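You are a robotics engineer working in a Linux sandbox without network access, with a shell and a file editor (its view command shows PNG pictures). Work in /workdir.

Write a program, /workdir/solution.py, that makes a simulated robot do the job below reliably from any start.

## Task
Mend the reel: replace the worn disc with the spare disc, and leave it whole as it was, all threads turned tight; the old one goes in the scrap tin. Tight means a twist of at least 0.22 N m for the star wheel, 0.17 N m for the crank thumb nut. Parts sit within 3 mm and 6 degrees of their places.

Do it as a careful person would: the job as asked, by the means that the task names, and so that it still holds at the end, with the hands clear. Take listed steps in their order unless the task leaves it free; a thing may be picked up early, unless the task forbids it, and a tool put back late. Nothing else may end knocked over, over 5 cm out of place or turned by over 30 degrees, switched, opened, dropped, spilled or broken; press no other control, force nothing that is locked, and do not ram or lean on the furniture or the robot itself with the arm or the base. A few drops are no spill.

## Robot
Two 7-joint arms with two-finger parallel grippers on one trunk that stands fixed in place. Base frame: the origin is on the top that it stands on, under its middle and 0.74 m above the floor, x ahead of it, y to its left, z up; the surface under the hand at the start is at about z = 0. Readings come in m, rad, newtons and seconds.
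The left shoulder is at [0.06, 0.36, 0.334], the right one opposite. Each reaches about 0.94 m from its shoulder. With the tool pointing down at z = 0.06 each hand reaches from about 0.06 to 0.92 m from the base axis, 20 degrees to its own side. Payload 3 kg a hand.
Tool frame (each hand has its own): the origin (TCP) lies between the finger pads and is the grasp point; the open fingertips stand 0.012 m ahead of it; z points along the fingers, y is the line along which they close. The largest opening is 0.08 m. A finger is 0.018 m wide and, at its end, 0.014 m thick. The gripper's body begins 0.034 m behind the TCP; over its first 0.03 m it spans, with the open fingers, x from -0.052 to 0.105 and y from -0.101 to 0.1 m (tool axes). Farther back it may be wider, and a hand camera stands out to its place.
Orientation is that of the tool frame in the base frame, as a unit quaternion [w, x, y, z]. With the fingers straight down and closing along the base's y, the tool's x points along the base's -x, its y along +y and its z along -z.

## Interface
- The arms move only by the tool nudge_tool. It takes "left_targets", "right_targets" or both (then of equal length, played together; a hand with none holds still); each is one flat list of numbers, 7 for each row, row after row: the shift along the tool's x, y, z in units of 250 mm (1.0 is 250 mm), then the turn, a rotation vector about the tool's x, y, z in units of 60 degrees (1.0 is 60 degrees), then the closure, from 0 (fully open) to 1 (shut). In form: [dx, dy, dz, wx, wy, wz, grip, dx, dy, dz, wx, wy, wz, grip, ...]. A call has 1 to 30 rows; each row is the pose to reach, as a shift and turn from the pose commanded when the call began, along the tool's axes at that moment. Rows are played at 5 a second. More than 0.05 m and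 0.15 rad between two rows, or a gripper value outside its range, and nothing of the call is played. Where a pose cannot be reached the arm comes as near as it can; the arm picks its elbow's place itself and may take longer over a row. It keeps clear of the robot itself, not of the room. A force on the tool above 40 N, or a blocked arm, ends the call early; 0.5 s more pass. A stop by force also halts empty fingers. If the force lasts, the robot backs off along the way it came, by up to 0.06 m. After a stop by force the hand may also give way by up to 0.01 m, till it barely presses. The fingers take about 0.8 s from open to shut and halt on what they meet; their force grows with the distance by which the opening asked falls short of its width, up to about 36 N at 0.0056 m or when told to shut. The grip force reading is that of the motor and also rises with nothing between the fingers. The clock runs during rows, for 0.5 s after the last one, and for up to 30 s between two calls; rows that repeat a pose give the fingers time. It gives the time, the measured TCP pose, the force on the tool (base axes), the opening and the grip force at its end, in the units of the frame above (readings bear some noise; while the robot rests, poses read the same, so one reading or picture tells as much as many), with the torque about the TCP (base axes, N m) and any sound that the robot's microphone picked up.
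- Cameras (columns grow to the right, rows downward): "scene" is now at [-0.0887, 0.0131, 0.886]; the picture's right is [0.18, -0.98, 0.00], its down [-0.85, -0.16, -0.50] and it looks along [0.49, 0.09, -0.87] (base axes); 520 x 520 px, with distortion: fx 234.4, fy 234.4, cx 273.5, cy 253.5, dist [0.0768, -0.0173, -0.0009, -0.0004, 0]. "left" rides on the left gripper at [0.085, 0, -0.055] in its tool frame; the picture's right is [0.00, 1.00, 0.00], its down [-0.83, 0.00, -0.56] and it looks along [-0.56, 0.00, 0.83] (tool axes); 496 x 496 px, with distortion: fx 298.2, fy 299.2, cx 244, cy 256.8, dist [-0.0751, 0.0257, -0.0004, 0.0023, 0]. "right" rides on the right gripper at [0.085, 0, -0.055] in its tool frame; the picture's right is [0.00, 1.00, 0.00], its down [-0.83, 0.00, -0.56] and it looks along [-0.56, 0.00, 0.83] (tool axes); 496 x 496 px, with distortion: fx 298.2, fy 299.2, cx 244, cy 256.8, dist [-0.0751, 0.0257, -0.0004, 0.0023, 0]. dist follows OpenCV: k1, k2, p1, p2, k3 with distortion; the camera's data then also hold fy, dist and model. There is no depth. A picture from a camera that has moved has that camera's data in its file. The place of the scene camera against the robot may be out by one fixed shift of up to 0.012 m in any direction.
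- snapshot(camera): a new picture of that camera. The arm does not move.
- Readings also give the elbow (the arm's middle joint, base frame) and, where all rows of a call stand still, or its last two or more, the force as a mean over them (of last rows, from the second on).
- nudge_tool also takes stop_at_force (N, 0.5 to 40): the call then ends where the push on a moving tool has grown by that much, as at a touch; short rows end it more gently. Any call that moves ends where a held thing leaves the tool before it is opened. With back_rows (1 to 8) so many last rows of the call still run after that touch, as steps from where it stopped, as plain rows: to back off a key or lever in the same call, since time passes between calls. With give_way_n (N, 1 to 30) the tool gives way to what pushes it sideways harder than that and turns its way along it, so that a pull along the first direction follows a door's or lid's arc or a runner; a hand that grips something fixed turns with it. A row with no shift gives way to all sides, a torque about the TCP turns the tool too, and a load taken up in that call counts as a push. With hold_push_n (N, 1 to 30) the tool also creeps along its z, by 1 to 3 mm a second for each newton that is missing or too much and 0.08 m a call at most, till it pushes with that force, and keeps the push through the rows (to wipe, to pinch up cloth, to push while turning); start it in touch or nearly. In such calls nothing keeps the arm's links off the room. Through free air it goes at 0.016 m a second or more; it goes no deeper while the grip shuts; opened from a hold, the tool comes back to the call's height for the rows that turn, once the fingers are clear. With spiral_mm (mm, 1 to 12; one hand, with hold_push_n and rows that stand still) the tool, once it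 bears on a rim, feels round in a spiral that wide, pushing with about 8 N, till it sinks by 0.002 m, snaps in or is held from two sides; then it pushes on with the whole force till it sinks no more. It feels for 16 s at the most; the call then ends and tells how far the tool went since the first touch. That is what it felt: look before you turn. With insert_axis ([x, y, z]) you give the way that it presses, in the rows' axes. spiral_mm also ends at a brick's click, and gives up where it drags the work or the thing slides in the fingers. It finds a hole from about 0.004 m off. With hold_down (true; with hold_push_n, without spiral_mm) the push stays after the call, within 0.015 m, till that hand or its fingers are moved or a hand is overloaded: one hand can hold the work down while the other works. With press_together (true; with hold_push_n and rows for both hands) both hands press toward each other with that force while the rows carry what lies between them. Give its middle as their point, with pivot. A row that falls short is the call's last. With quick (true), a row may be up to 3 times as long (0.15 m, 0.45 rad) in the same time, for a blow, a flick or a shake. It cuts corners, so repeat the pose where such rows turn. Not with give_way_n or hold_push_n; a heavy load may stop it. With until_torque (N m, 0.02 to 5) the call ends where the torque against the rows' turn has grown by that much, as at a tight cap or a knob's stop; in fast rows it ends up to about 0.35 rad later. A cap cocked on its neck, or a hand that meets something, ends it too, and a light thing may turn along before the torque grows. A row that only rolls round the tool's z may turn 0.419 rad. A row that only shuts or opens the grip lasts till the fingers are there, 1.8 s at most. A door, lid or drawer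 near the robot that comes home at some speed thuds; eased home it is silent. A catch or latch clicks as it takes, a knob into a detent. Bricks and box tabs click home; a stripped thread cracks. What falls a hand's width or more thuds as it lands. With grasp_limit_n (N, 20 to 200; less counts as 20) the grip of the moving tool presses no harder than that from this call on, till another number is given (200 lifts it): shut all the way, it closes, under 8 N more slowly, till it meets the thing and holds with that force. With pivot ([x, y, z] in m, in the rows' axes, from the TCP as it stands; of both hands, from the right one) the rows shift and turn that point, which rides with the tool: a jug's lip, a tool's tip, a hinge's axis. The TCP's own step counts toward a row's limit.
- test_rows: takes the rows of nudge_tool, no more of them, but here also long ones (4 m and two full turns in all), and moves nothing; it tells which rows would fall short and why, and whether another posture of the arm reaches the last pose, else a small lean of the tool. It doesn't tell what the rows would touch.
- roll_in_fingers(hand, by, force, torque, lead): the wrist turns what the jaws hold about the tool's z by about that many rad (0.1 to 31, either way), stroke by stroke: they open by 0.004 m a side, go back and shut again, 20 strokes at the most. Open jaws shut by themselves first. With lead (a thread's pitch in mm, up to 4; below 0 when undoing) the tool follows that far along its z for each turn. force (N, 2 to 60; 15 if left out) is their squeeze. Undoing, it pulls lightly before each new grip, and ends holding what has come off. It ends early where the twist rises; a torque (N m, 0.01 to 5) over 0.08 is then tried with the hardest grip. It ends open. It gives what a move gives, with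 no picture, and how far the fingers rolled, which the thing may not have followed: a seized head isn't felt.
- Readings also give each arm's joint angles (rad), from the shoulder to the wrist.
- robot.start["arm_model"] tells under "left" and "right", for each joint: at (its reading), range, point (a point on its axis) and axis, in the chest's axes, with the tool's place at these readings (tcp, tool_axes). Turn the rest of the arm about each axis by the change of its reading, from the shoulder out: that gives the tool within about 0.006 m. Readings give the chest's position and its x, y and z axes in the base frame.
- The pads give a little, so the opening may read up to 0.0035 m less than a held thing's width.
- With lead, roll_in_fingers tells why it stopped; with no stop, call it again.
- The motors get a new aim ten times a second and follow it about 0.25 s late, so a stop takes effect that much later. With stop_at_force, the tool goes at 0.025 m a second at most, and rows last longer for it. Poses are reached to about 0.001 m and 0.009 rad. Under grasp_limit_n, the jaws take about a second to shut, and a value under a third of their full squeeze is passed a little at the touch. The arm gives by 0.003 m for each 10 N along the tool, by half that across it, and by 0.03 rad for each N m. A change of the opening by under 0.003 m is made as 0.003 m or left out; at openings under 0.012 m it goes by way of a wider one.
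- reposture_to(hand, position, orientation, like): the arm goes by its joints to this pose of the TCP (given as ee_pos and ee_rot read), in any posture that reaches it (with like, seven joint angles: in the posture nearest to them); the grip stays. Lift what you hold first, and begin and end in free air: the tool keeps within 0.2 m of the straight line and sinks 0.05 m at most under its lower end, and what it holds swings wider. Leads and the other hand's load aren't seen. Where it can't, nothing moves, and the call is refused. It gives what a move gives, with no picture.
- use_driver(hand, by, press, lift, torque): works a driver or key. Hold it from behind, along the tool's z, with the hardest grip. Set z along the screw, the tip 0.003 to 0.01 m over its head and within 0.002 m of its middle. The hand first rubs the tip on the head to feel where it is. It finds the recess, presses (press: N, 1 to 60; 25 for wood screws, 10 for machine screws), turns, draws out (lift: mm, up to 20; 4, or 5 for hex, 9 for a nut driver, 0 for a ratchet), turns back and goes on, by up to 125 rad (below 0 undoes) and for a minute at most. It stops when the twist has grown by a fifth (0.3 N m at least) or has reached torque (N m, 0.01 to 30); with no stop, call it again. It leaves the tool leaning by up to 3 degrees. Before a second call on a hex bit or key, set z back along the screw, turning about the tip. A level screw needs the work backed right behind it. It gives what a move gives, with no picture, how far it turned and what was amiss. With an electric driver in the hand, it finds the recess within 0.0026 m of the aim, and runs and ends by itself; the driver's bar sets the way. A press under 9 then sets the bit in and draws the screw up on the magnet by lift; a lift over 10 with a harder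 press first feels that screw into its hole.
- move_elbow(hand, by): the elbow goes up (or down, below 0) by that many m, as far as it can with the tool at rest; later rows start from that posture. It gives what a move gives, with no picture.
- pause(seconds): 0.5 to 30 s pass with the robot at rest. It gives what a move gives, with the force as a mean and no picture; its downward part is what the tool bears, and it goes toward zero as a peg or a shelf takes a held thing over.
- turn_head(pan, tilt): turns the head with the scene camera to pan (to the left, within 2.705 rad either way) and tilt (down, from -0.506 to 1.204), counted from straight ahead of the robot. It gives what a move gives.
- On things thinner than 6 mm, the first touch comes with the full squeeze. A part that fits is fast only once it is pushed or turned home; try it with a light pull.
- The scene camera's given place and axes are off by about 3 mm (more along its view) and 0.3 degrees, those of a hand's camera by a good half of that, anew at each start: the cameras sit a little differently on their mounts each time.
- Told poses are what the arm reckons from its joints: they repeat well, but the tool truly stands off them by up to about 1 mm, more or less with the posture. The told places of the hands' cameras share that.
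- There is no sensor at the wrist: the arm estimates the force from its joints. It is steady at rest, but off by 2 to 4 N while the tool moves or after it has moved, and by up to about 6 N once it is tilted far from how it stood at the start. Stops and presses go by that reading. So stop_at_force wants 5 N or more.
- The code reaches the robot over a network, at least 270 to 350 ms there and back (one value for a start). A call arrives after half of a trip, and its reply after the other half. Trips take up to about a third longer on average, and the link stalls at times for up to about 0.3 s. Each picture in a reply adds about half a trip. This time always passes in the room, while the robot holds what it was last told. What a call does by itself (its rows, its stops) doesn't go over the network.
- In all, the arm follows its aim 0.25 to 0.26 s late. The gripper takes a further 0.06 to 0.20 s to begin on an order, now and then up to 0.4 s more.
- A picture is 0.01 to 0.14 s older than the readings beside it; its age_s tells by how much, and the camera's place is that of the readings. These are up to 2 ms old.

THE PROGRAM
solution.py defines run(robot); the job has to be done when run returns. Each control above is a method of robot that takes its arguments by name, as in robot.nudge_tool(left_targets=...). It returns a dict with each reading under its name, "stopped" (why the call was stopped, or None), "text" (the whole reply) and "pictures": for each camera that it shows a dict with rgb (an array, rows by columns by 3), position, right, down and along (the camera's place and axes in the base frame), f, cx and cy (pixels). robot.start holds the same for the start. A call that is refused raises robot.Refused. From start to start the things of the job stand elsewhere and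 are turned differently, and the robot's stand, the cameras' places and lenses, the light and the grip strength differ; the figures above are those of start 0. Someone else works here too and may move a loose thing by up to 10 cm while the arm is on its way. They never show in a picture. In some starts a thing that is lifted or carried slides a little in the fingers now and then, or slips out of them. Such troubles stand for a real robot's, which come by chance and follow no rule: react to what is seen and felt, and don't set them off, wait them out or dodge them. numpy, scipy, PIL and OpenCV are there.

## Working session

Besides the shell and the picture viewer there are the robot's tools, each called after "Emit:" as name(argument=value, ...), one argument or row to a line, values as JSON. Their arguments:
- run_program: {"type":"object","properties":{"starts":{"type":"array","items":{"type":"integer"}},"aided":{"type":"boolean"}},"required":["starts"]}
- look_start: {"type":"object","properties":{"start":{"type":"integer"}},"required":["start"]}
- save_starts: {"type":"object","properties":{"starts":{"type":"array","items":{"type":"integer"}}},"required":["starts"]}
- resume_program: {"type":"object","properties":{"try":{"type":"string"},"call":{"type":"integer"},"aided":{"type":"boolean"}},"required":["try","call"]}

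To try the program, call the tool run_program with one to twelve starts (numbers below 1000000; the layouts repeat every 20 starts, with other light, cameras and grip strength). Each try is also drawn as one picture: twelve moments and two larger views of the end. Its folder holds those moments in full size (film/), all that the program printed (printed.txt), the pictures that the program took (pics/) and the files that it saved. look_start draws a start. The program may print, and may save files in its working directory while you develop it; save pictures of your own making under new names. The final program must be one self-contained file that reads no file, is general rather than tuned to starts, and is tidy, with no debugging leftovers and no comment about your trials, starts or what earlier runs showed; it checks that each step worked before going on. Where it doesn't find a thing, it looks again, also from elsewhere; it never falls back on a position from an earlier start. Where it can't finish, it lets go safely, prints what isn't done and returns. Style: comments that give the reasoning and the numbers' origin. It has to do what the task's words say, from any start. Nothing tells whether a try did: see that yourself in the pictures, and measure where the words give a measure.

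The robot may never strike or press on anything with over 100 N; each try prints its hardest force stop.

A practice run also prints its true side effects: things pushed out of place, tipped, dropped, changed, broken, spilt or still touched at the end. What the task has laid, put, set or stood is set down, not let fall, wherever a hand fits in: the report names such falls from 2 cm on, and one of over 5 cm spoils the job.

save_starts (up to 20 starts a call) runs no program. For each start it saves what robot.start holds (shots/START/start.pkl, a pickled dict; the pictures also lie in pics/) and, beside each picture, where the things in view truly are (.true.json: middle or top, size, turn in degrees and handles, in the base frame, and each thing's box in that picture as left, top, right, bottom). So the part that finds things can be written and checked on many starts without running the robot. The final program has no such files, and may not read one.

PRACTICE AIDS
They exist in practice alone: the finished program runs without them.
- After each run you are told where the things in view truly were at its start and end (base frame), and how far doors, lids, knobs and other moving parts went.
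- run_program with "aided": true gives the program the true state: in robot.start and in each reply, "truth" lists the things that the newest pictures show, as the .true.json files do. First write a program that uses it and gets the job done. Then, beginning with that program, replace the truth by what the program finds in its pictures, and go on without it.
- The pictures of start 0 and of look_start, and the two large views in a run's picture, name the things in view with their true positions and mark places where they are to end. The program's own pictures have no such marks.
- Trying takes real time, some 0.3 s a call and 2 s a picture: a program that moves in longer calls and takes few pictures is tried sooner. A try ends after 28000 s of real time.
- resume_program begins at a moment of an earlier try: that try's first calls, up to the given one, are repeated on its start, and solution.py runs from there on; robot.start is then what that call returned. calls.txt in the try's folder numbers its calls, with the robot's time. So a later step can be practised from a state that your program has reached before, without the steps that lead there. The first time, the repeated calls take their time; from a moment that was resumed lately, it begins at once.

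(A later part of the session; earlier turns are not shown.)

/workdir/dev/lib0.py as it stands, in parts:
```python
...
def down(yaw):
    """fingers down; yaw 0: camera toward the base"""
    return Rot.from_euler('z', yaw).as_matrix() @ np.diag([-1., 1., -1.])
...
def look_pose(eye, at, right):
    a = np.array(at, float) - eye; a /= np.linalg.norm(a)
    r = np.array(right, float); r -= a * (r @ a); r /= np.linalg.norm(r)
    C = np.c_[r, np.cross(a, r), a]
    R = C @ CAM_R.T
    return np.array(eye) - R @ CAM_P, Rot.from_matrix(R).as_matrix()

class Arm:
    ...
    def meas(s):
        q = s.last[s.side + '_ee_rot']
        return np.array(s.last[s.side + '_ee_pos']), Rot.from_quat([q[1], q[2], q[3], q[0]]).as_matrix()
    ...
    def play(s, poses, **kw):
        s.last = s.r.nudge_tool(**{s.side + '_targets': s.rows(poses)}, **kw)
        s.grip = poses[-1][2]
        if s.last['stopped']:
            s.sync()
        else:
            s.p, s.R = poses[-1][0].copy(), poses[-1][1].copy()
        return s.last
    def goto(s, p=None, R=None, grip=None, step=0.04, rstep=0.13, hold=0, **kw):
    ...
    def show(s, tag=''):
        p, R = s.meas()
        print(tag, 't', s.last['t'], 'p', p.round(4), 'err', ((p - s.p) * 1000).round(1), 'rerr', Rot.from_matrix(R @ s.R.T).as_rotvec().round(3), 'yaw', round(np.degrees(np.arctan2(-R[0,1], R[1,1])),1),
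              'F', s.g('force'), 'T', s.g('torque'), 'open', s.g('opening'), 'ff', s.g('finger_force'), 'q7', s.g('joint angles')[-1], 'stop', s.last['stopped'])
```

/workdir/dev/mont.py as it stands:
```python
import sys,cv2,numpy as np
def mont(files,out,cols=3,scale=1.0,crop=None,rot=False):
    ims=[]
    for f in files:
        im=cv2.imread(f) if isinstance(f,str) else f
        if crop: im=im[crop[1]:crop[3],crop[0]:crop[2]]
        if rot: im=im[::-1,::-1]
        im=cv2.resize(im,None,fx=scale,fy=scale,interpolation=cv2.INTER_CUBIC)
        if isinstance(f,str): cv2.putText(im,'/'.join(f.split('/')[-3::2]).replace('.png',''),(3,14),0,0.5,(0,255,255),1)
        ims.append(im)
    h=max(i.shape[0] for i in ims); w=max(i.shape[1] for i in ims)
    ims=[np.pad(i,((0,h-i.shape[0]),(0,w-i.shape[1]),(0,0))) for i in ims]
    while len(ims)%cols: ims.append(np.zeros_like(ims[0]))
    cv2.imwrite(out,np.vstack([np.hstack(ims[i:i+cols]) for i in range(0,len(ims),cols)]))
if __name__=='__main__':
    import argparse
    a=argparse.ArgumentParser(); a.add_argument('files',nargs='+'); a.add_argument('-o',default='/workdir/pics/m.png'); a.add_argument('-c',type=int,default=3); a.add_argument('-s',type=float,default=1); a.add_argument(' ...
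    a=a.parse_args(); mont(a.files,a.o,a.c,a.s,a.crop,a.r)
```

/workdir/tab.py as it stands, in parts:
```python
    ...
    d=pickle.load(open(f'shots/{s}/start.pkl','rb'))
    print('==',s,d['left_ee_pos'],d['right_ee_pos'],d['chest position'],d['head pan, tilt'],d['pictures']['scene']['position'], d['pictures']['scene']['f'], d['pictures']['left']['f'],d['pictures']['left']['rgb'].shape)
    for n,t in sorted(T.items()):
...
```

View /workdir/pics/m1.png

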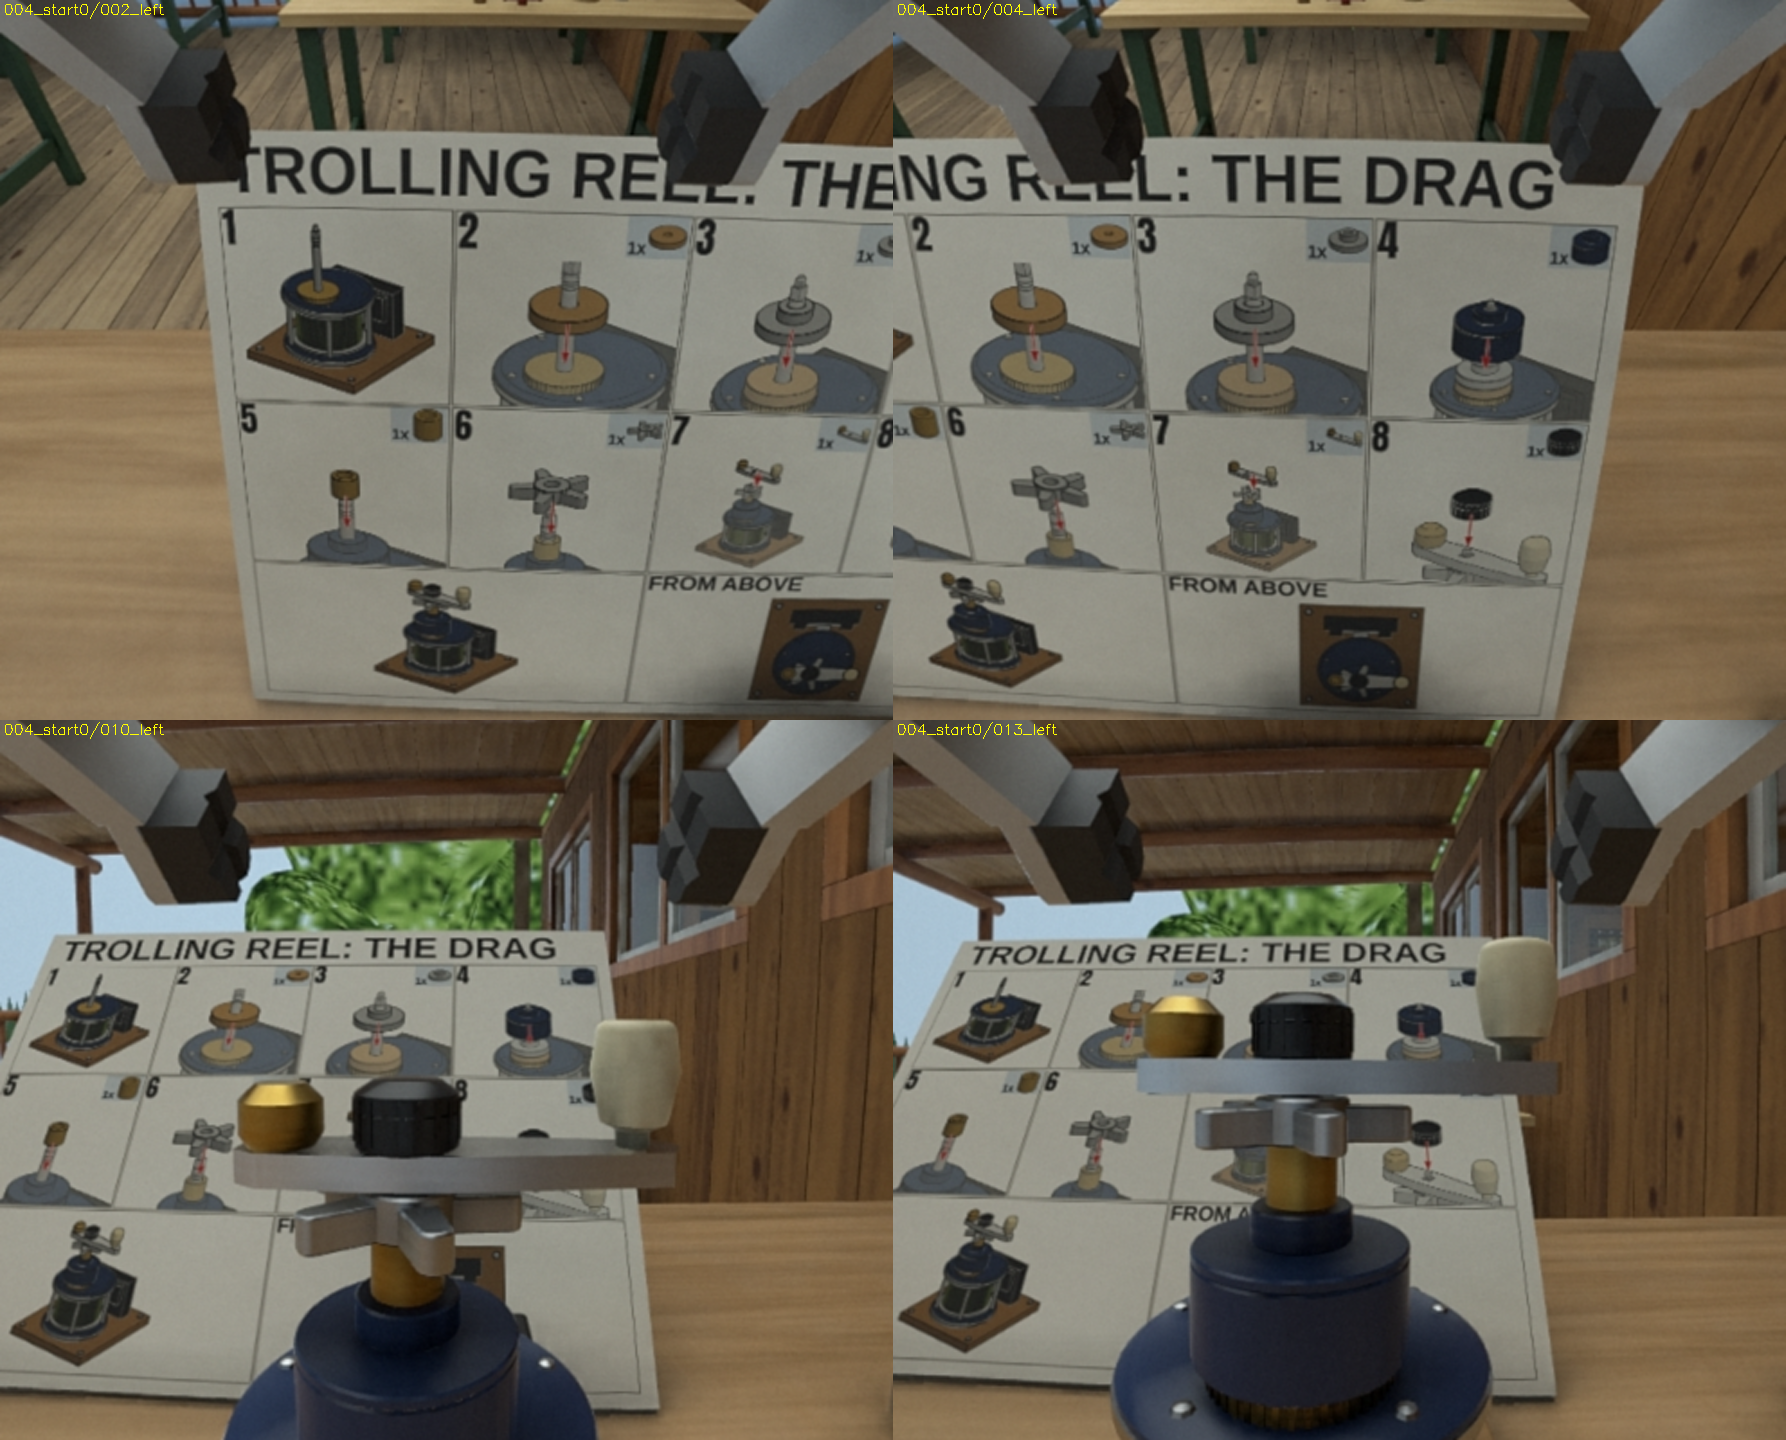

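View /workdir/pics/m2.png

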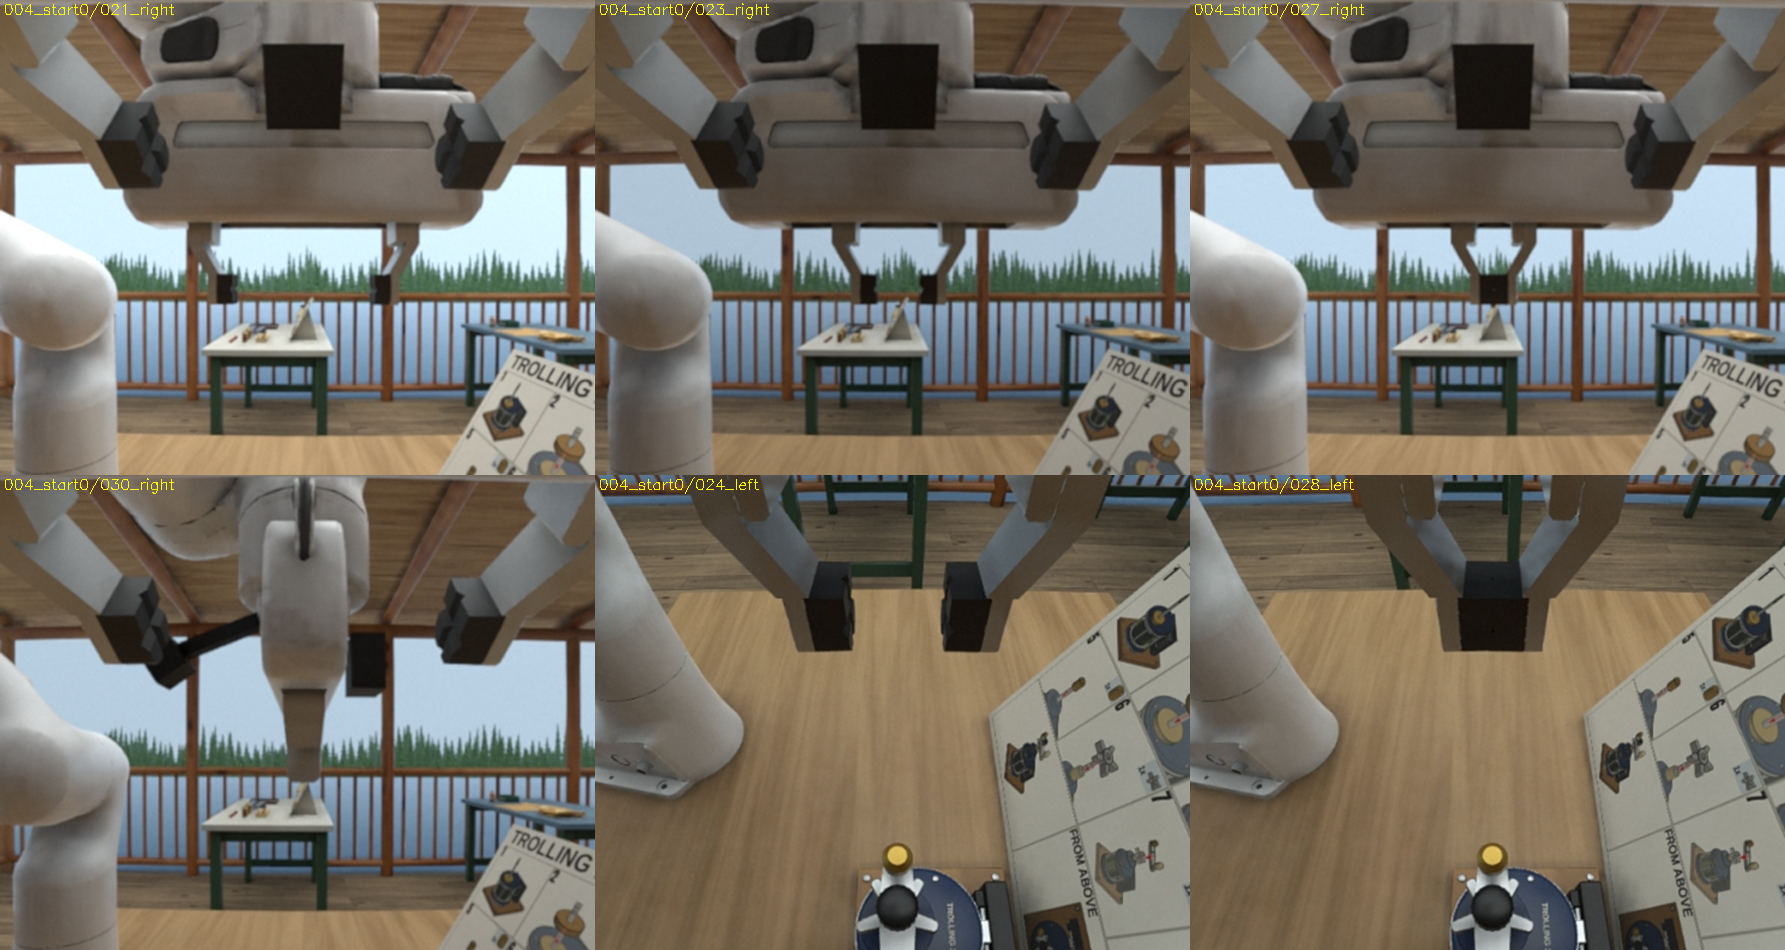

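```bash
cd /workdir; cat > dev/cam.py <<'E'
import json,cv2,numpy as np
class Cam:
    def __init__(s,d,rgb=None):
        s.p=np.array(d['position'],float); s.R=np.c_[d['right'],d['down'],d['along']].astype(float)
        s.K=np.array([[d['f'],0,d['cx']],[0,d.get('fy',d['f']),d['cy']],[0,0,1.]]); s.D=np.array(d.get('dist',[0]*5),float)
        s.rgb=rgb if rgb is not None else d.get('rgb')
    def proj(s,P):
        P=np.asarray(P,float); c=(P-s.p)@s.R; z=np.maximum(c[...,2],1e-4); x=c[...,0]/z; y=c[...,1]/z; r=x*x+y*y
        k1,k2,p1,p2,k3=s.D; f=1+k1*r+k2*r*r+k3*r**3
        return np.stack([s.K[0,0]*(x*f+2*p1*x*y+p2*(r+2*x*x))+s.K[0,2], s.K[1,1]*(y*f+p1*(r+2*y*y)+2*p2*x*y)+s.K[1,2]],-1)
    def ray(s,uv):
        n=cv2.undistortPoints(np.asarray(uv,float).reshape(-1,1,2),s.K,s.D).reshape(-1,2)
        return np.c_[n,np.ones(len(n))]@s.R.T
    def onz(s,uv,z):
        r=s.ray(uv); return s.p+r*((z-s.p[2])/r[:,2])[:,None]
def load(f):
    f=f.replace('.png','')
    return Cam(json.load(open(f+'.json')),cv2.imread(f+'.png')[...,::-1].copy())
def ortho(c,o,u,v,ru,rv,res=0.0001,grid=0.005):
    us=np.arange(ru[0],ru[1],res); vs=np.arange(rv[1],rv[0],-res)
    P=np.array(o)+us[None,:,None]*np.array(u)+vs[:,None,None]*np.array(v)
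    m=c.proj(P).astype(np.float32); im=cv2.remap(c.rgb,m[...,0],m[...,1],cv2.INTER_CUBIC)[...,::-1].copy()
    im=(255*(im/255.)**0.7).astype(np.uint8)
    if grid:
        ov=im.copy()
        for a in np.arange(np.ceil(ru[0]/grid),ru[1]/grid)*grid:
            x=int(round((a-ru[0])/res)); cv2.line(ov,(x,0),(x,im.shape[0]),(0,255,0),1); cv2.putText(im,'%d'%round(a*1000),(x+2,12),0,0.4,(0,255,255),1)
        for a in np.arange(np.ceil(rv[0]/grid),rv[1]/grid)*grid:
            y=int(round((rv[1]-a)/res)); cv2.line(ov,(0,y),(im.shape[1],y),(0,255,0),1); cv2.putText(im,'%d'%round(a*1000),(2,y-2),0,0.4,(0,255,255),1)
        im=cv2.addWeighted(im,0.75,ov,0.25,0)
    return im
E
python3 -c "
import sys; sys.path.insert(0,'dev')
from cam import *
c=load('runs/004_start0/pics/013_left')
cv2.imwrite('pics/m1.png',ortho(c,[0.352,0.1,0],[0,-1,0],[0,0,1],(-0.05,0.075),(0.085,0.21)))
"
```

```text
(no output)
```

View /workdir/pics/m1.png

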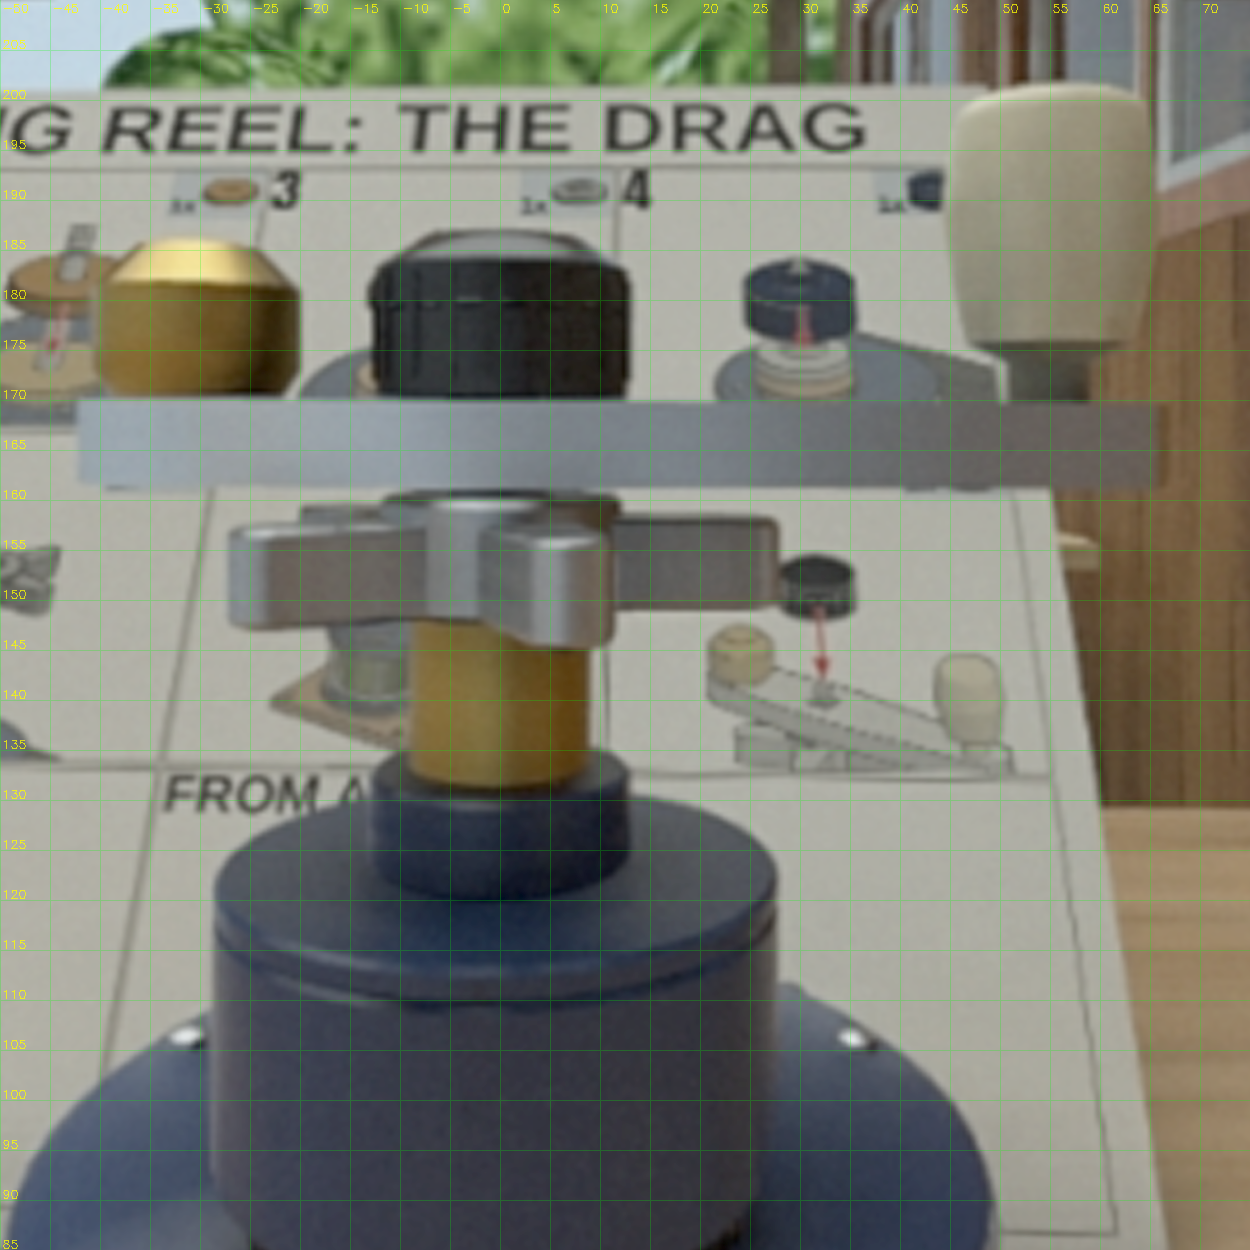

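```bash
cd /workdir; cat > dev/e3.py <<'E'
D = np.radians
def run(robot):
    L = Arm(robot, 'left'); A = Arm(robot, 'right')
    L.goto([0.25, 0.5, 0.40], down(0))
    p, R = look_pose(np.array([0.17, 0.27, 0.19]), [0.352, 0.1, 0.17], [0.68, 0.73, 0])
    L.goto(p + [-0.03,0.03,0.15], R); L.goto(p, R); L.show('obs')
    c = np.array([0.352, 0.1, 0])
    A.goto([0.352, -0.1, 0.36], down(D(90)))
    A.goto(c + [0,0,0.26], down(D(50)), grip=1-0.035/0.08); A.show()
    A.goto(c + [0,0,0.184], step=0.02, hold=2); A.show('at nut')
    robot.snapshot(camera='left'); robot.snapshot(camera='right')
    for k in range(3):
        A.goto(grip=1); A.show('shut')
        A.goto(hold=3); A.show('shut')
        for a in (53, 56, 60, 70, 90, 110, 130):
            A.goto(R=down(D(a)), hold=2); A.show('turn %d' % a)
        A.goto(grip=1-0.033/0.08); A.show('open')
        A.goto(R=down(D(50)), rstep=0.4); A.show('back')
    print(A.last['text'])
    robot.snapshot(camera='left'); r = robot.snapshot(camera='right'); print(r['truth'])
E
cat dev/lib0.py dev/e3.py > solution.py
```

```text
(no output)
```

Emit:
run_program(
  starts=[0],
  aided=true,
)

```text
start 0: the program ran to its end; ended at 71 s after 43 calls; force stops 0; side effects: none; picture: runs/005_start0/film.png
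truly, at the start (base frame, m): spare disc middle [0.291, -0.066, 0.005], turned 71.0 degrees; drag cover middle [0.352, 0.1, 0.115], turned -90.0 degrees; reel crank middle [0.352, 0.087, 0.18], turned -90.0 degrees; star wheel middle [0.352, 0.098, 0.154], turned -90.0 degrees; crank thumb nut middle [0.352, 0.1, 0.177], turned -90.0 degrees; troll scrap top [0.417, -0.176, 0.004], turned -106.0 degrees; leaflet middle [0.576, 0.19, 0.133], turned -92.0 degrees; scrap tin middle [0.417, -0.176, 0.014], turned -106.0 degrees
truly, at the end (base frame, m): spare disc middle [0.291, -0.066, 0.005], turned 71.0 degrees; drag cover middle [0.352, 0.1, 0.115], turned -90.0 degrees; spacer sleeve middle [0.352, 0.1, 0.141], turned -90.0 degrees; reel crank middle [0.352, 0.087, 0.18], turned -90.0 degrees; star wheel middle [0.352, 0.098, 0.154], turned -90.0 degrees; crank thumb nut middle [0.352, 0.1, 0.178], turned 150.0 degrees; troll scrap top [0.417, -0.176, 0.004], turned -106.0 degrees; leaflet middle [0.576, 0.19, 0.133], turned -92.0 degrees; scrap tin middle [0.417, -0.176, 0.014], turned -106.0 degrees
 0.002 -0.001 -0.001] yaw 129.9 F [1.7, 1.1, 0.0] T [-0.21, -0.17, -0.08] open 0.0237 ff 35.8 q7 -1.14 stop None
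open t 67.6 p [0.3519 0.0994 0.1838] err [-0.1 -0.6 -0.2] rerr [-0.005 -0.002 -0.001] yaw 129.9 F [-0.1, 1.0, -0.2] T [-0.26, -0.1, -0.07] open 0.0337 ff 0.1 q7 -1.133 stop None
back t 69.3 p [0.352  0.0994 0.1834] err [ 0.  -0.6 -0.6] rerr [-0.002 -0.001 -0.008] yaw 49.5 F [-0.8, -1.1, -0.5] T [-0.04, -0.06, -0.15] open 0.0337 ff 0.1 q7 0.227 stop None
t: 69.3
left_ee_pos: [0.2295, 0.3673, 0.3839]
left_ee_rot: [0.21, 0.173, 0.959, -0.081]
left_force: [1.1, -0.9, -0.5]
left_torque: [-0.11, -0.05, 0.16]
left_opening: 0.0799
left_finger_force: 0.0
left_joint angles: [-0.635, -1.728, 0.033, 3.016, 0.454, 1.662, -0.909]
left_elbow: [-0.2, 0.165, 0.3659]
right_ee_pos: [0.352, 0.0994, 0.1834]
right_ee_rot: [0.0, -0.419, 0.908, -0.001]
right_force: [-0.8, -1.1, -0.5]
right_torque: [-0.04, -0.06, -0.15]
right_opening: 0.0337
right_finger_force: 0.1
right_joint angles: [0.63, 0.215, 0.377, 2.231, -0.122, 0.716, 0.227]
right_elbow: [0.157, -0.2519, 0.627]
right joints allow a turn about the tool's z of: [1.92, -4.363]
chest position: [0.0001, -0.0001, 0.334]
chest axes: [[1.0, 0.0, 0.0], [0.0, 1.0, 0.0], [0.0, 0.0, 1.0]]
head pan, tilt: [0.182, 1.049]
[{'name': 'spare disc', 'centre': [0.291, -0.066, 0.005], 'size': [0.046, 0.046, 0.009], 'yaw': 71.0, 'tilt': 0, 'foot_top_z': [0.0, 0.009]}, {'name': 'drag cover', 'centre': [0.352, 0.1, 0.115], 'size': [0.055, 0.054, 0.036], 'yaw': -90.0, 'tilt': 0, 'foot_top_z': [0.097, 0.133]}, {'name': 'spacer sleeve', 'centre': [0.352, 0.1, 0.141], 'size': [0.018, 0.018, 0.016], 'yaw': -90.0, 'tilt': 0, 'foot_top_z': [0.133, 0.149]}, {'name': 'reel crank', 'centre': [0.352, 0.087, 0.18], 'size': [0.106, 0.022, 0.038], 'yaw': -90.0, 'tilt': 0, 'foot_top_z': [0.161, 0.199]}, {'name': 'star wheel', 'centre': [0.352, 0.098, 0.154], 'size': [0.051,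 0.053, 0.011], 'yaw': -90.0, 'tilt': 0, 'foot_top_z': [0.149, 0.16]}, {'name': 'crank thumb nut', 'centre': [0.352, 0.1, 0.178], 'size': [0.025, 0.025, 0.016], 'yaw': 150.0, 'tilt': 0, 'foot_top_z': [0.17, 0.186]}, {'name': 'troll scrap', 'top': [0.417, -0.176, 0.004], 'size': [0.104, 0.084], 'yaw': -106.0}, {'name': 'leaflet', 'centre': [0.576, 0.19, 0.133], 'size': [0.42, 0.193, 0.265], 'yaw': -92.0, 'tilt': 0, 'foot_top_z': [0.0, 0.265]}, {'name': 'scrap tin', 'centre': [0.417, -0.176, 0.014], 'size': [0.11, 0.09, 0.028], 'yaw': -106.0, 'tilt': 0, 'foot_top_z': [0.0, 0.028]}]
```

```bash
cd /workdir; cut -c1-220 runs/005_start0/printed.txt | head -42; ls runs/005_start0/pics/*.png;  python3 dev/mont.py $(ls runs/005_start0/pics/*.png | tail -4) -r -c 2 -s 1.3 -o pics/m1.png
```

```text
obs t 6.0 p [0.2296 0.3675 0.3839] err [-10.7 163.1 162.3] rerr [0.169 0.422 0.348] yaw -21.7 F [0.8, -0.3, -0.1] T [-0.21, -0.05, 0.09] open 0.0799 ff 0.1 q7 -0.909 stop None
 t 11.5 p [0.3522 0.1002 0.259 ] err [ 0.2  0.2 -1. ] rerr [-0.007  0.001  0.001] yaw 50.1 F [-0.2, 0.2, 0.2] T [-0.13, -0.02, -0.05] open 0.0348 ff 0.0 q7 0.162 stop None
at nut t 13.6 p [0.3521 0.0997 0.1837] err [ 0.1 -0.3 -0.3] rerr [-0.004  0.     0.003] yaw 50.2 F [-1.1, -0.4, 0.7] T [-0.09, 0.07, -0.03] open 0.0348 ff 0.0 q7 0.208 stop None
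shut t 16.1 p [0.3521 0.0997 0.1837] err [ 0.1 -0.3 -0.3] rerr [-0.004  0.     0.003] yaw 50.2 F [-1.3, -0.3, 1.0] T [-0.09, 0.07, -0.02] open 0.0241 ff 36.4 q7 0.208 stop None
shut t 17.8 p [0.3521 0.0997 0.1837] err [ 0.1 -0.3 -0.3] rerr [-0.004  0.     0.003] yaw 50.2 F [-1.4, -0.4, 0.9] T [-0.07, 0.05, -0.03] open 0.0241 ff 36.1 q7 0.208 stop None
turn 53 t 19.3 p [0.3522 0.0997 0.1837] err [ 0.2 -0.3 -0.3] rerr [-0.003  0.001 -0.002] yaw 52.9 F [-0.4, -0.1, 1.4] T [-0.06, 0.08, -0.06] open 0.0241 ff 36.1 q7 0.162 stop None
turn 56 t 20.7 p [0.3522 0.0997 0.1837] err [ 0.2 -0.3 -0.3] rerr [-0.004 -0.    -0.001] yaw 55.9 F [-0.2, 0.8, 0.5] T [-0.14, 0.04, -0.05] open 0.0241 ff 35.9 q7 0.112 stop None
turn 60 t 22.2 p [0.3522 0.0996 0.1837] err [ 0.2 -0.4 -0.3] rerr [-0.004 -0.    -0.004] yaw 59.7 F [0.0, 0.9, 0.8] T [-0.19, -0.15, 0.02] open 0.0241 ff 36.0 q7 0.047 stop None
turn 70 t 24.0 p [0.3523 0.0996 0.1838] err [ 0.3 -0.4 -0.2] rerr [-0.003 -0.002 -0.004] yaw 69.8 F [-1.4, 0.9, 1.6] T [-0.1, -0.11, -0.03] open 0.0241 ff 36.3 q7 -0.122 stop None
turn 90 t 25.9 p [0.3525 0.0996 0.1838] err [ 0.5 -0.4 -0.2] rerr [-0.003 -0.003  0.003] yaw 90.2 F [-1.8, -1.7, 0.7] T [0.04, -0.32, 0.02] open 0.0241 ff 35.5 q7 -0.466 stop None
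turn 110 t 27.8 p [0.3526 0.0996 0.1839] err [ 0.6 -0.4 -0.1] rerr [-0.002 -0.003  0.004] yaw 110.2 F [1.8, 1.1, 0.2] T [-0.15, -0.09, -0.02] open 0.0241 ff 36.5 q7 -0.805 stop None
turn 130 t 29.6 p [0.3528 0.0997 0.184 ] err [ 0.8 -0.3  0. ] rerr [ 0.    -0.004  0.005] yaw 130.3 F [1.4, 1.4, 3.0] T [-0.29, -0.14, -0.03] open 0.0241 ff 35.8 q7 -1.145 stop None
open t 30.9 p [0.3518 0.0996 0.1829] err [-0.2 -0.4 -1.1] rerr [ 0.002 -0.001  0.002] yaw 130.1 F [0.3, 0.6, 0.8] T [-0.22, 0.04, -0.04] open 0.0329 ff 0.0 q7 -1.143 stop None
back t 32.6 p [0.3524 0.0994 0.1836] err [ 0.4 -0.6 -0.4] rerr [ 0.002  0.001 -0.005] yaw 49.7 F [-2.3, -0.2, 1.2] T [-0.02, -0.27, -0.05] open 0.0329 ff 0.0 q7 0.215 stop None
shut t 34.0 p [0.3522 0.0996 0.1835] err [ 0.2 -0.4 -0.5] rerr [ 0.003 -0.001  0.003] yaw 50.2 F [-2.0, 1.2, 1.7] T [-0.03, -0.11, -0.07] open 0.0237 ff 35.6 q7 0.208 stop None
shut t 35.6 p [0.3522 0.0996 0.1835] err [ 0.2 -0.4 -0.5] rerr [ 0.003 -0.001  0.003] yaw 50.2 F [-2.8, 1.3, 1.7] T [-0.11, -0.2, -0.06] open 0.0237 ff 35.9 q7 0.208 stop None
turn 53 t 37.2 p [0.3522 0.0996 0.1835] err [ 0.2 -0.4 -0.5] rerr [0.003 0.004 0.001] yaw 53.1 F [-0.2, 0.5, 0.8] T [-0.11, -0.01, -0.03] open 0.0237 ff 35.8 q7 0.155 stop None
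turn 56 t 38.6 p [0.3523 0.0996 0.1835] err [ 0.3 -0.4 -0.5] rerr [ 0.003  0.004 -0.001] yaw 55.9 F [0.6, 1.5, -0.1] T [-0.19, 0.03, -0.09] open 0.0237 ff 36.1 q7 0.106 stop None
turn 60 t 40.1 p [0.3523 0.0995 0.1836] err [ 0.3 -0.5 -0.4] rerr [0.002 0.004 0.   ] yaw 60.0 F [0.2, 1.1, -0.4] T [-0.22, 0.03, -0.1] open 0.0237 ff 36.0 q7 0.037 stop None
turn 70 t 41.8 p [0.3524 0.0995 0.1836] err [ 0.4 -0.5 -0.4] rerr [ 0.002  0.004 -0.002] yaw 69.9 F [0.8, 0.7, 1.7] T [-0.24, 0.03, 0.03] open 0.0237 ff 35.5 q7 -0.129 stop None
turn 90 t 43.7 p [0.3527 0.0994 0.1836] err [ 0.7 -0.6 -0.4] rerr [0.    0.003 0.   ] yaw 90.0 F [0.3, 3.0, -0.2] T [-0.42, -0.24, -0.01] open 0.0237 ff 36.2 q7 -0.468 stop None
turn 110 t 45.7 p [0.3528 0.0995 0.1837] err [ 0.8 -0.5 -0.3] rerr [-0.     0.003 -0.001] yaw 110.0 F [1.8, 2.4, 0.5] T [-0.14, -0.08, -0.1] open 0.0237 ff 36.3 q7 -0.806 stop None
turn 130 t 47.6 p [0.353  0.0996 0.1838] err [ 1.  -0.4 -0.2] rerr [-0.004  0.002 -0.001] yaw 129.9 F [2.5, 2.4, -1.0] T [-0.32, -0.15, -0.05] open 0.0237 ff 36.5 q7 -1.141 stop None
open t 49.3 p [0.353  0.0996 0.1837] err [ 1.  -0.4 -0.3] rerr [-0.004  0.002 -0.001] yaw 129.9 F [-1.6, 1.1, -0.8] T [-0.33, -0.14, -0.05] open 0.0337 ff 0.1 q7 -1.141 stop None
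back t 51.1 p [0.3521 0.0994 0.1835] err [ 0.1 -0.6 -0.5] rerr [ 0.001 -0.002 -0.008] yaw 49.5 F [-1.0, 0.3, -1.2] T [-0.18, -0.05, -0.04] open 0.0337 ff 0.1 q7 0.225 stop None
shut t 52.6 p [0.3521 0.0995 0.1834] err [ 0.1 -0.5 -0.6] rerr [ 0.001 -0.002  0.001] yaw 50.1 F [-1.3, -0.1, 0.3] T [-0.14, -0.14, -0.07] open 0.0237 ff 36.0 q7 0.216 stop None
shut t 54.4 p [0.3521 0.0995 0.1835] err [ 0.1 -0.5 -0.5] rerr [ 0.001 -0.002  0.001] yaw 50.1 F [-1.2, 0.1, 0.1] T [-0.14, -0.1, -0.06] open 0.0237 ff 35.8 q7 0.216 stop None
turn 53 t 55.9 p [0.3521 0.0994 0.1835] err [ 0.1 -0.6 -0.5] rerr [ 0.001 -0.002 -0.002] yaw 52.9 F [-1.0, -0.4, -0.6] T [-0.04, -0.05, 0.01] open 0.0237 ff 35.9 q7 0.168 stop None
turn 56 t 57.4 p [0.3522 0.0994 0.1835] err [ 0.2 -0.6 -0.5] rerr [ 0.001 -0.002 -0.001] yaw 55.9 F [-1.1, 0.8, -0.5] T [-0.11, -0.04, 0.0] open 0.0237 ff 36.0 q7 0.115 stop None
turn 60 t 58.9 p [0.3522 0.0993 0.1836] err [ 0.2 -0.7 -0.4] rerr [ 0.001 -0.002 -0.004] yaw 59.7 F [-0.8, -0.2, -0.5] T [-0.05, -0.09, 0.0] open 0.0237 ff 35.9 q7 0.051 stop None
turn 70 t 60.6 p [0.3524 0.0993 0.1836] err [ 0.4 -0.7 -0.4] rerr [ 0.001 -0.002  0.001] yaw 70.0 F [-1.7, 1.5, -0.9] T [-0.25, -0.17, -0.02] open 0.0237 ff 36.5 q7 -0.126 stop None
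turn 90 t 62.5 p [0.3527 0.0994 0.1836] err [ 0.7 -0.6 -0.4] rerr [ 0.001  0.001 -0.001] yaw 89.9 F [0.2, 1.5, 1.2] T [-0.33, 0.1, 0.02] open 0.0237 ff 36.2 q7 -0.466 stop None
turn 110 t 64.3 p [0.353  0.0995 0.1837] err [ 1.  -0.5 -0.3] rerr [0.003 0.    0.004] yaw 110.2 F [3.3, 0.7, 0.1] T [-0.12, -0.07, -0.15] open 0.0237 ff 36.1 q7 -0.806 stop None
turn 130 t 66.3 p [0.3532 0.0995 0.184 ] err [ 1.2 -0.5  0. ] rerr [ 0.002 -0.001 -0.001] yaw 129.9 F [1.7, 1.1, 0.0] T [-0.21, -0.17, -0.08] open 0.0237 ff 35.8 q7 -1.14 stop None
open t 67.6 p [0.3519 0.0994 0.1838] err [-0.1 -0.6 -0.2] rerr [-0.005 -0.002 -0.001] yaw 129.9 F [-0.1, 1.0, -0.2] T [-0.26, -0.1, -0.07] open 0.0337 ff 0.1 q7 -1.133 stop None
back t 69.3 p [0.352  0.0994 0.1834] err [ 0.  -0.6 -0.6] rerr [-0.002 -0.001 -0.008] yaw 49.5 F [-0.8, -1.1, -0.5] T [-0.04, -0.06, -0.15] open 0.0337 ff 0.1 q7 0.227 stop None
t: 69.3
left_ee_pos: [0.2295, 0.3673, 0.3839]
left_ee_rot: [0.21, 0.173, 0.959, -0.081]
left_force: [1.1, -0.9, -0.5]
left_torque: [-0.11, -0.05, 0.16]
left_opening: 0.0799
runs/005_start0/pics/000_left.png
runs/005_start0/pics/000_right.png
runs/005_start0/pics/000_scene.png
runs/005_start0/pics/009_left.png
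runs/005_start0/pics/010_right.png
runs/005_start0/pics/053_left.png
runs/005_start0/pics/054_right.png
```

View /workdir/pics/m1.png

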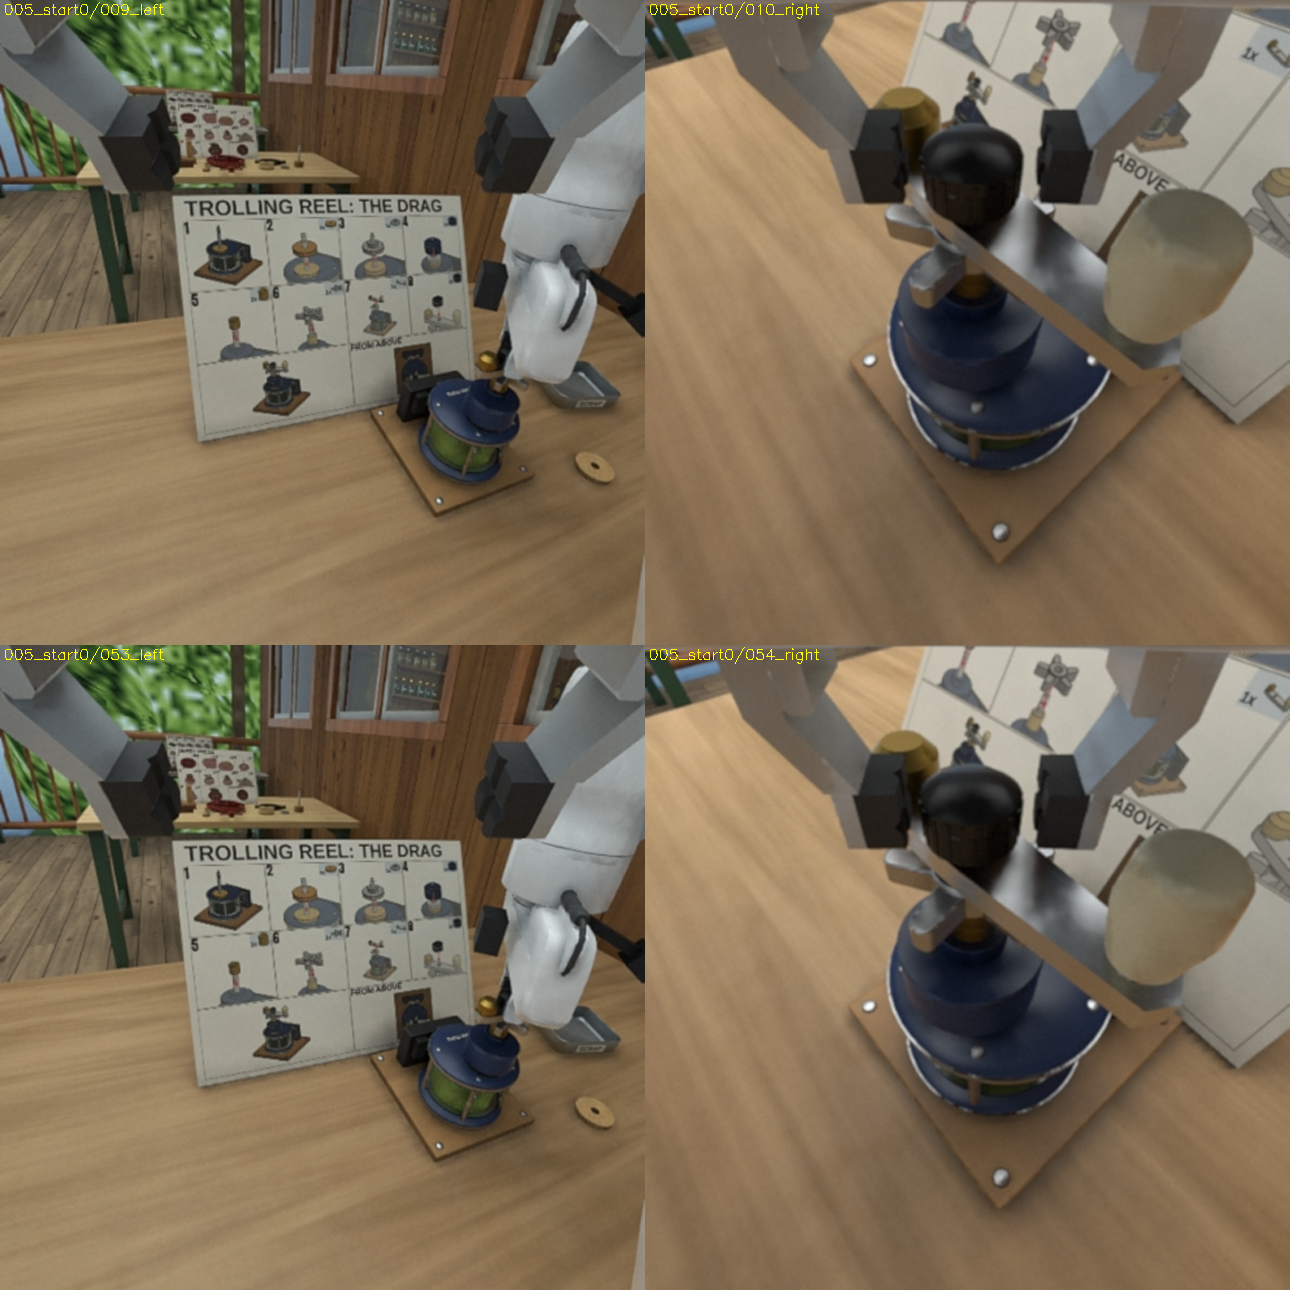

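```bash
cd /workdir; cat >> dev/lib0.py <<'E'
D = np.radians
def G(w): return float(np.clip(1 - w / 0.08, 0, 1))
def V(*a): return np.array(a, float)
def tr(r, *names):
    for t in r.get('truth', []):
        if any(n in t['name'] for n in names) or not names: print('   ', t['name'], t.get('centre'), t.get('size'), t.get('yaw'), t.get('tilt'), t.get('foot_top_z'))
def arc(c, y0, y1, z0, z1, g, off=V(0,0,0), step=8.0):
    n = int(np.ceil(abs(y1 - y0) / step))
    return [(V(c[0], c[1], z0 + (z1 - z0) * i / n) + down(D(y0 + (y1 - y0) * i / n)) @ off, down(D(y0 + (y1 - y0) * i / n)), g) for i in range(1, n + 1)]
def setdown(A, xy, z, yaw, w, top=0.26):
    A.goto(V(A.p[0], A.p[1], top)); A.goto(V(xy[0], xy[1], top), down(D(yaw))); A.goto(V(xy[0], xy[1], z + 0.015), hold=1); A.show('above')
    A.goto(V(xy[0], xy[1], z - 0.001), step=0.005, hold=2); A.show('down')
    A.goto(grip=G(w)); A.goto(V(xy[0], xy[1], z + 0.08)); r = A.r.snapshot(camera='right'); tr(r)
    A.goto(V(xy[0], xy[1], top))
E
cat > dev/e4.py <<'E'
def run(robot):
    L = Arm(robot, 'left'); A = Arm(robot, 'right')
    L.goto([0.3, 0.5, 0.40], down(0))
    c = np.array([0.352, 0.1, 0])
    A.goto([0.352, -0.1, 0.36], down(D(90)))
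    A.goto(c + [0,0,0.26], down(D(50)), grip=G(0.035))
    A.goto(c + [0,0,0.184], step=0.02, hold=2); A.show('at nut')
    z = 0.184; dz = 0.0015 * 80 / 360
    for k in range(30):
        P = lambda z, y, g: (c + [0,0,z], down(D(y)), g)
        rows = []
        if k:
            rows += [P(z, 130, 1), P(z, 130, G(0.033))] + arc(c, 130, 50, z, z, G(0.033), step=20)
        rows += [P(z, 50, 1), P(z, 50, 1)] + arc(c, 50, 130, z, z + dz, 1) + [P(z + dz + 0.003, 130, 1)] * 3
        z += dz
        A.play(rows); A.show('stroke %d' % k)
        if abs(A.meas()[0][2] - A.p[2]) < 0.001: break
    tr(robot.snapshot(camera='right'), 'nut')
    A.goto(c + [0,0,0.22], down(D(90)), step=0.01); A.show('lifted'); tr(robot.snapshot(camera='right'), 'nut')
    setdown(A, (0.22, -0.15), 0.015, 90, 0.04)
    A.goto(c + [0,0,0.26], down(D(90))); A.goto(c + [0,0,0.20]); tr(robot.snapshot(camera='right'), 'crank')
    A.goto(c + [0,0,0.1735], step=0.02, hold=2); robot.snapshot(camera='right')
    A.goto(grip=1); A.show('crank shut')
    for z in (0.176, 0.18, 0.19, 0.2):
        A.goto(c + [0,0,z], step=0.003, hold=2); A.show('lift')
    tr(robot.snapshot(camera='right'), 'crank')
    setdown(A, (0.16, -0.15), 0.0125, 90, 0.04)
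    A.goto(c + [0,0,0.26], down(D(90)), grip=0); A.goto(c + [0,0,0.19]); tr(robot.snapshot(camera='right'), 'star')
    A.goto(c + [0,0,0.165]); robot.snapshot(camera='right')
    A.goto(c + [0,0,0.22])
E
cat dev/lib0.py dev/e4.py > solution.py
```

```text
(no output)
```

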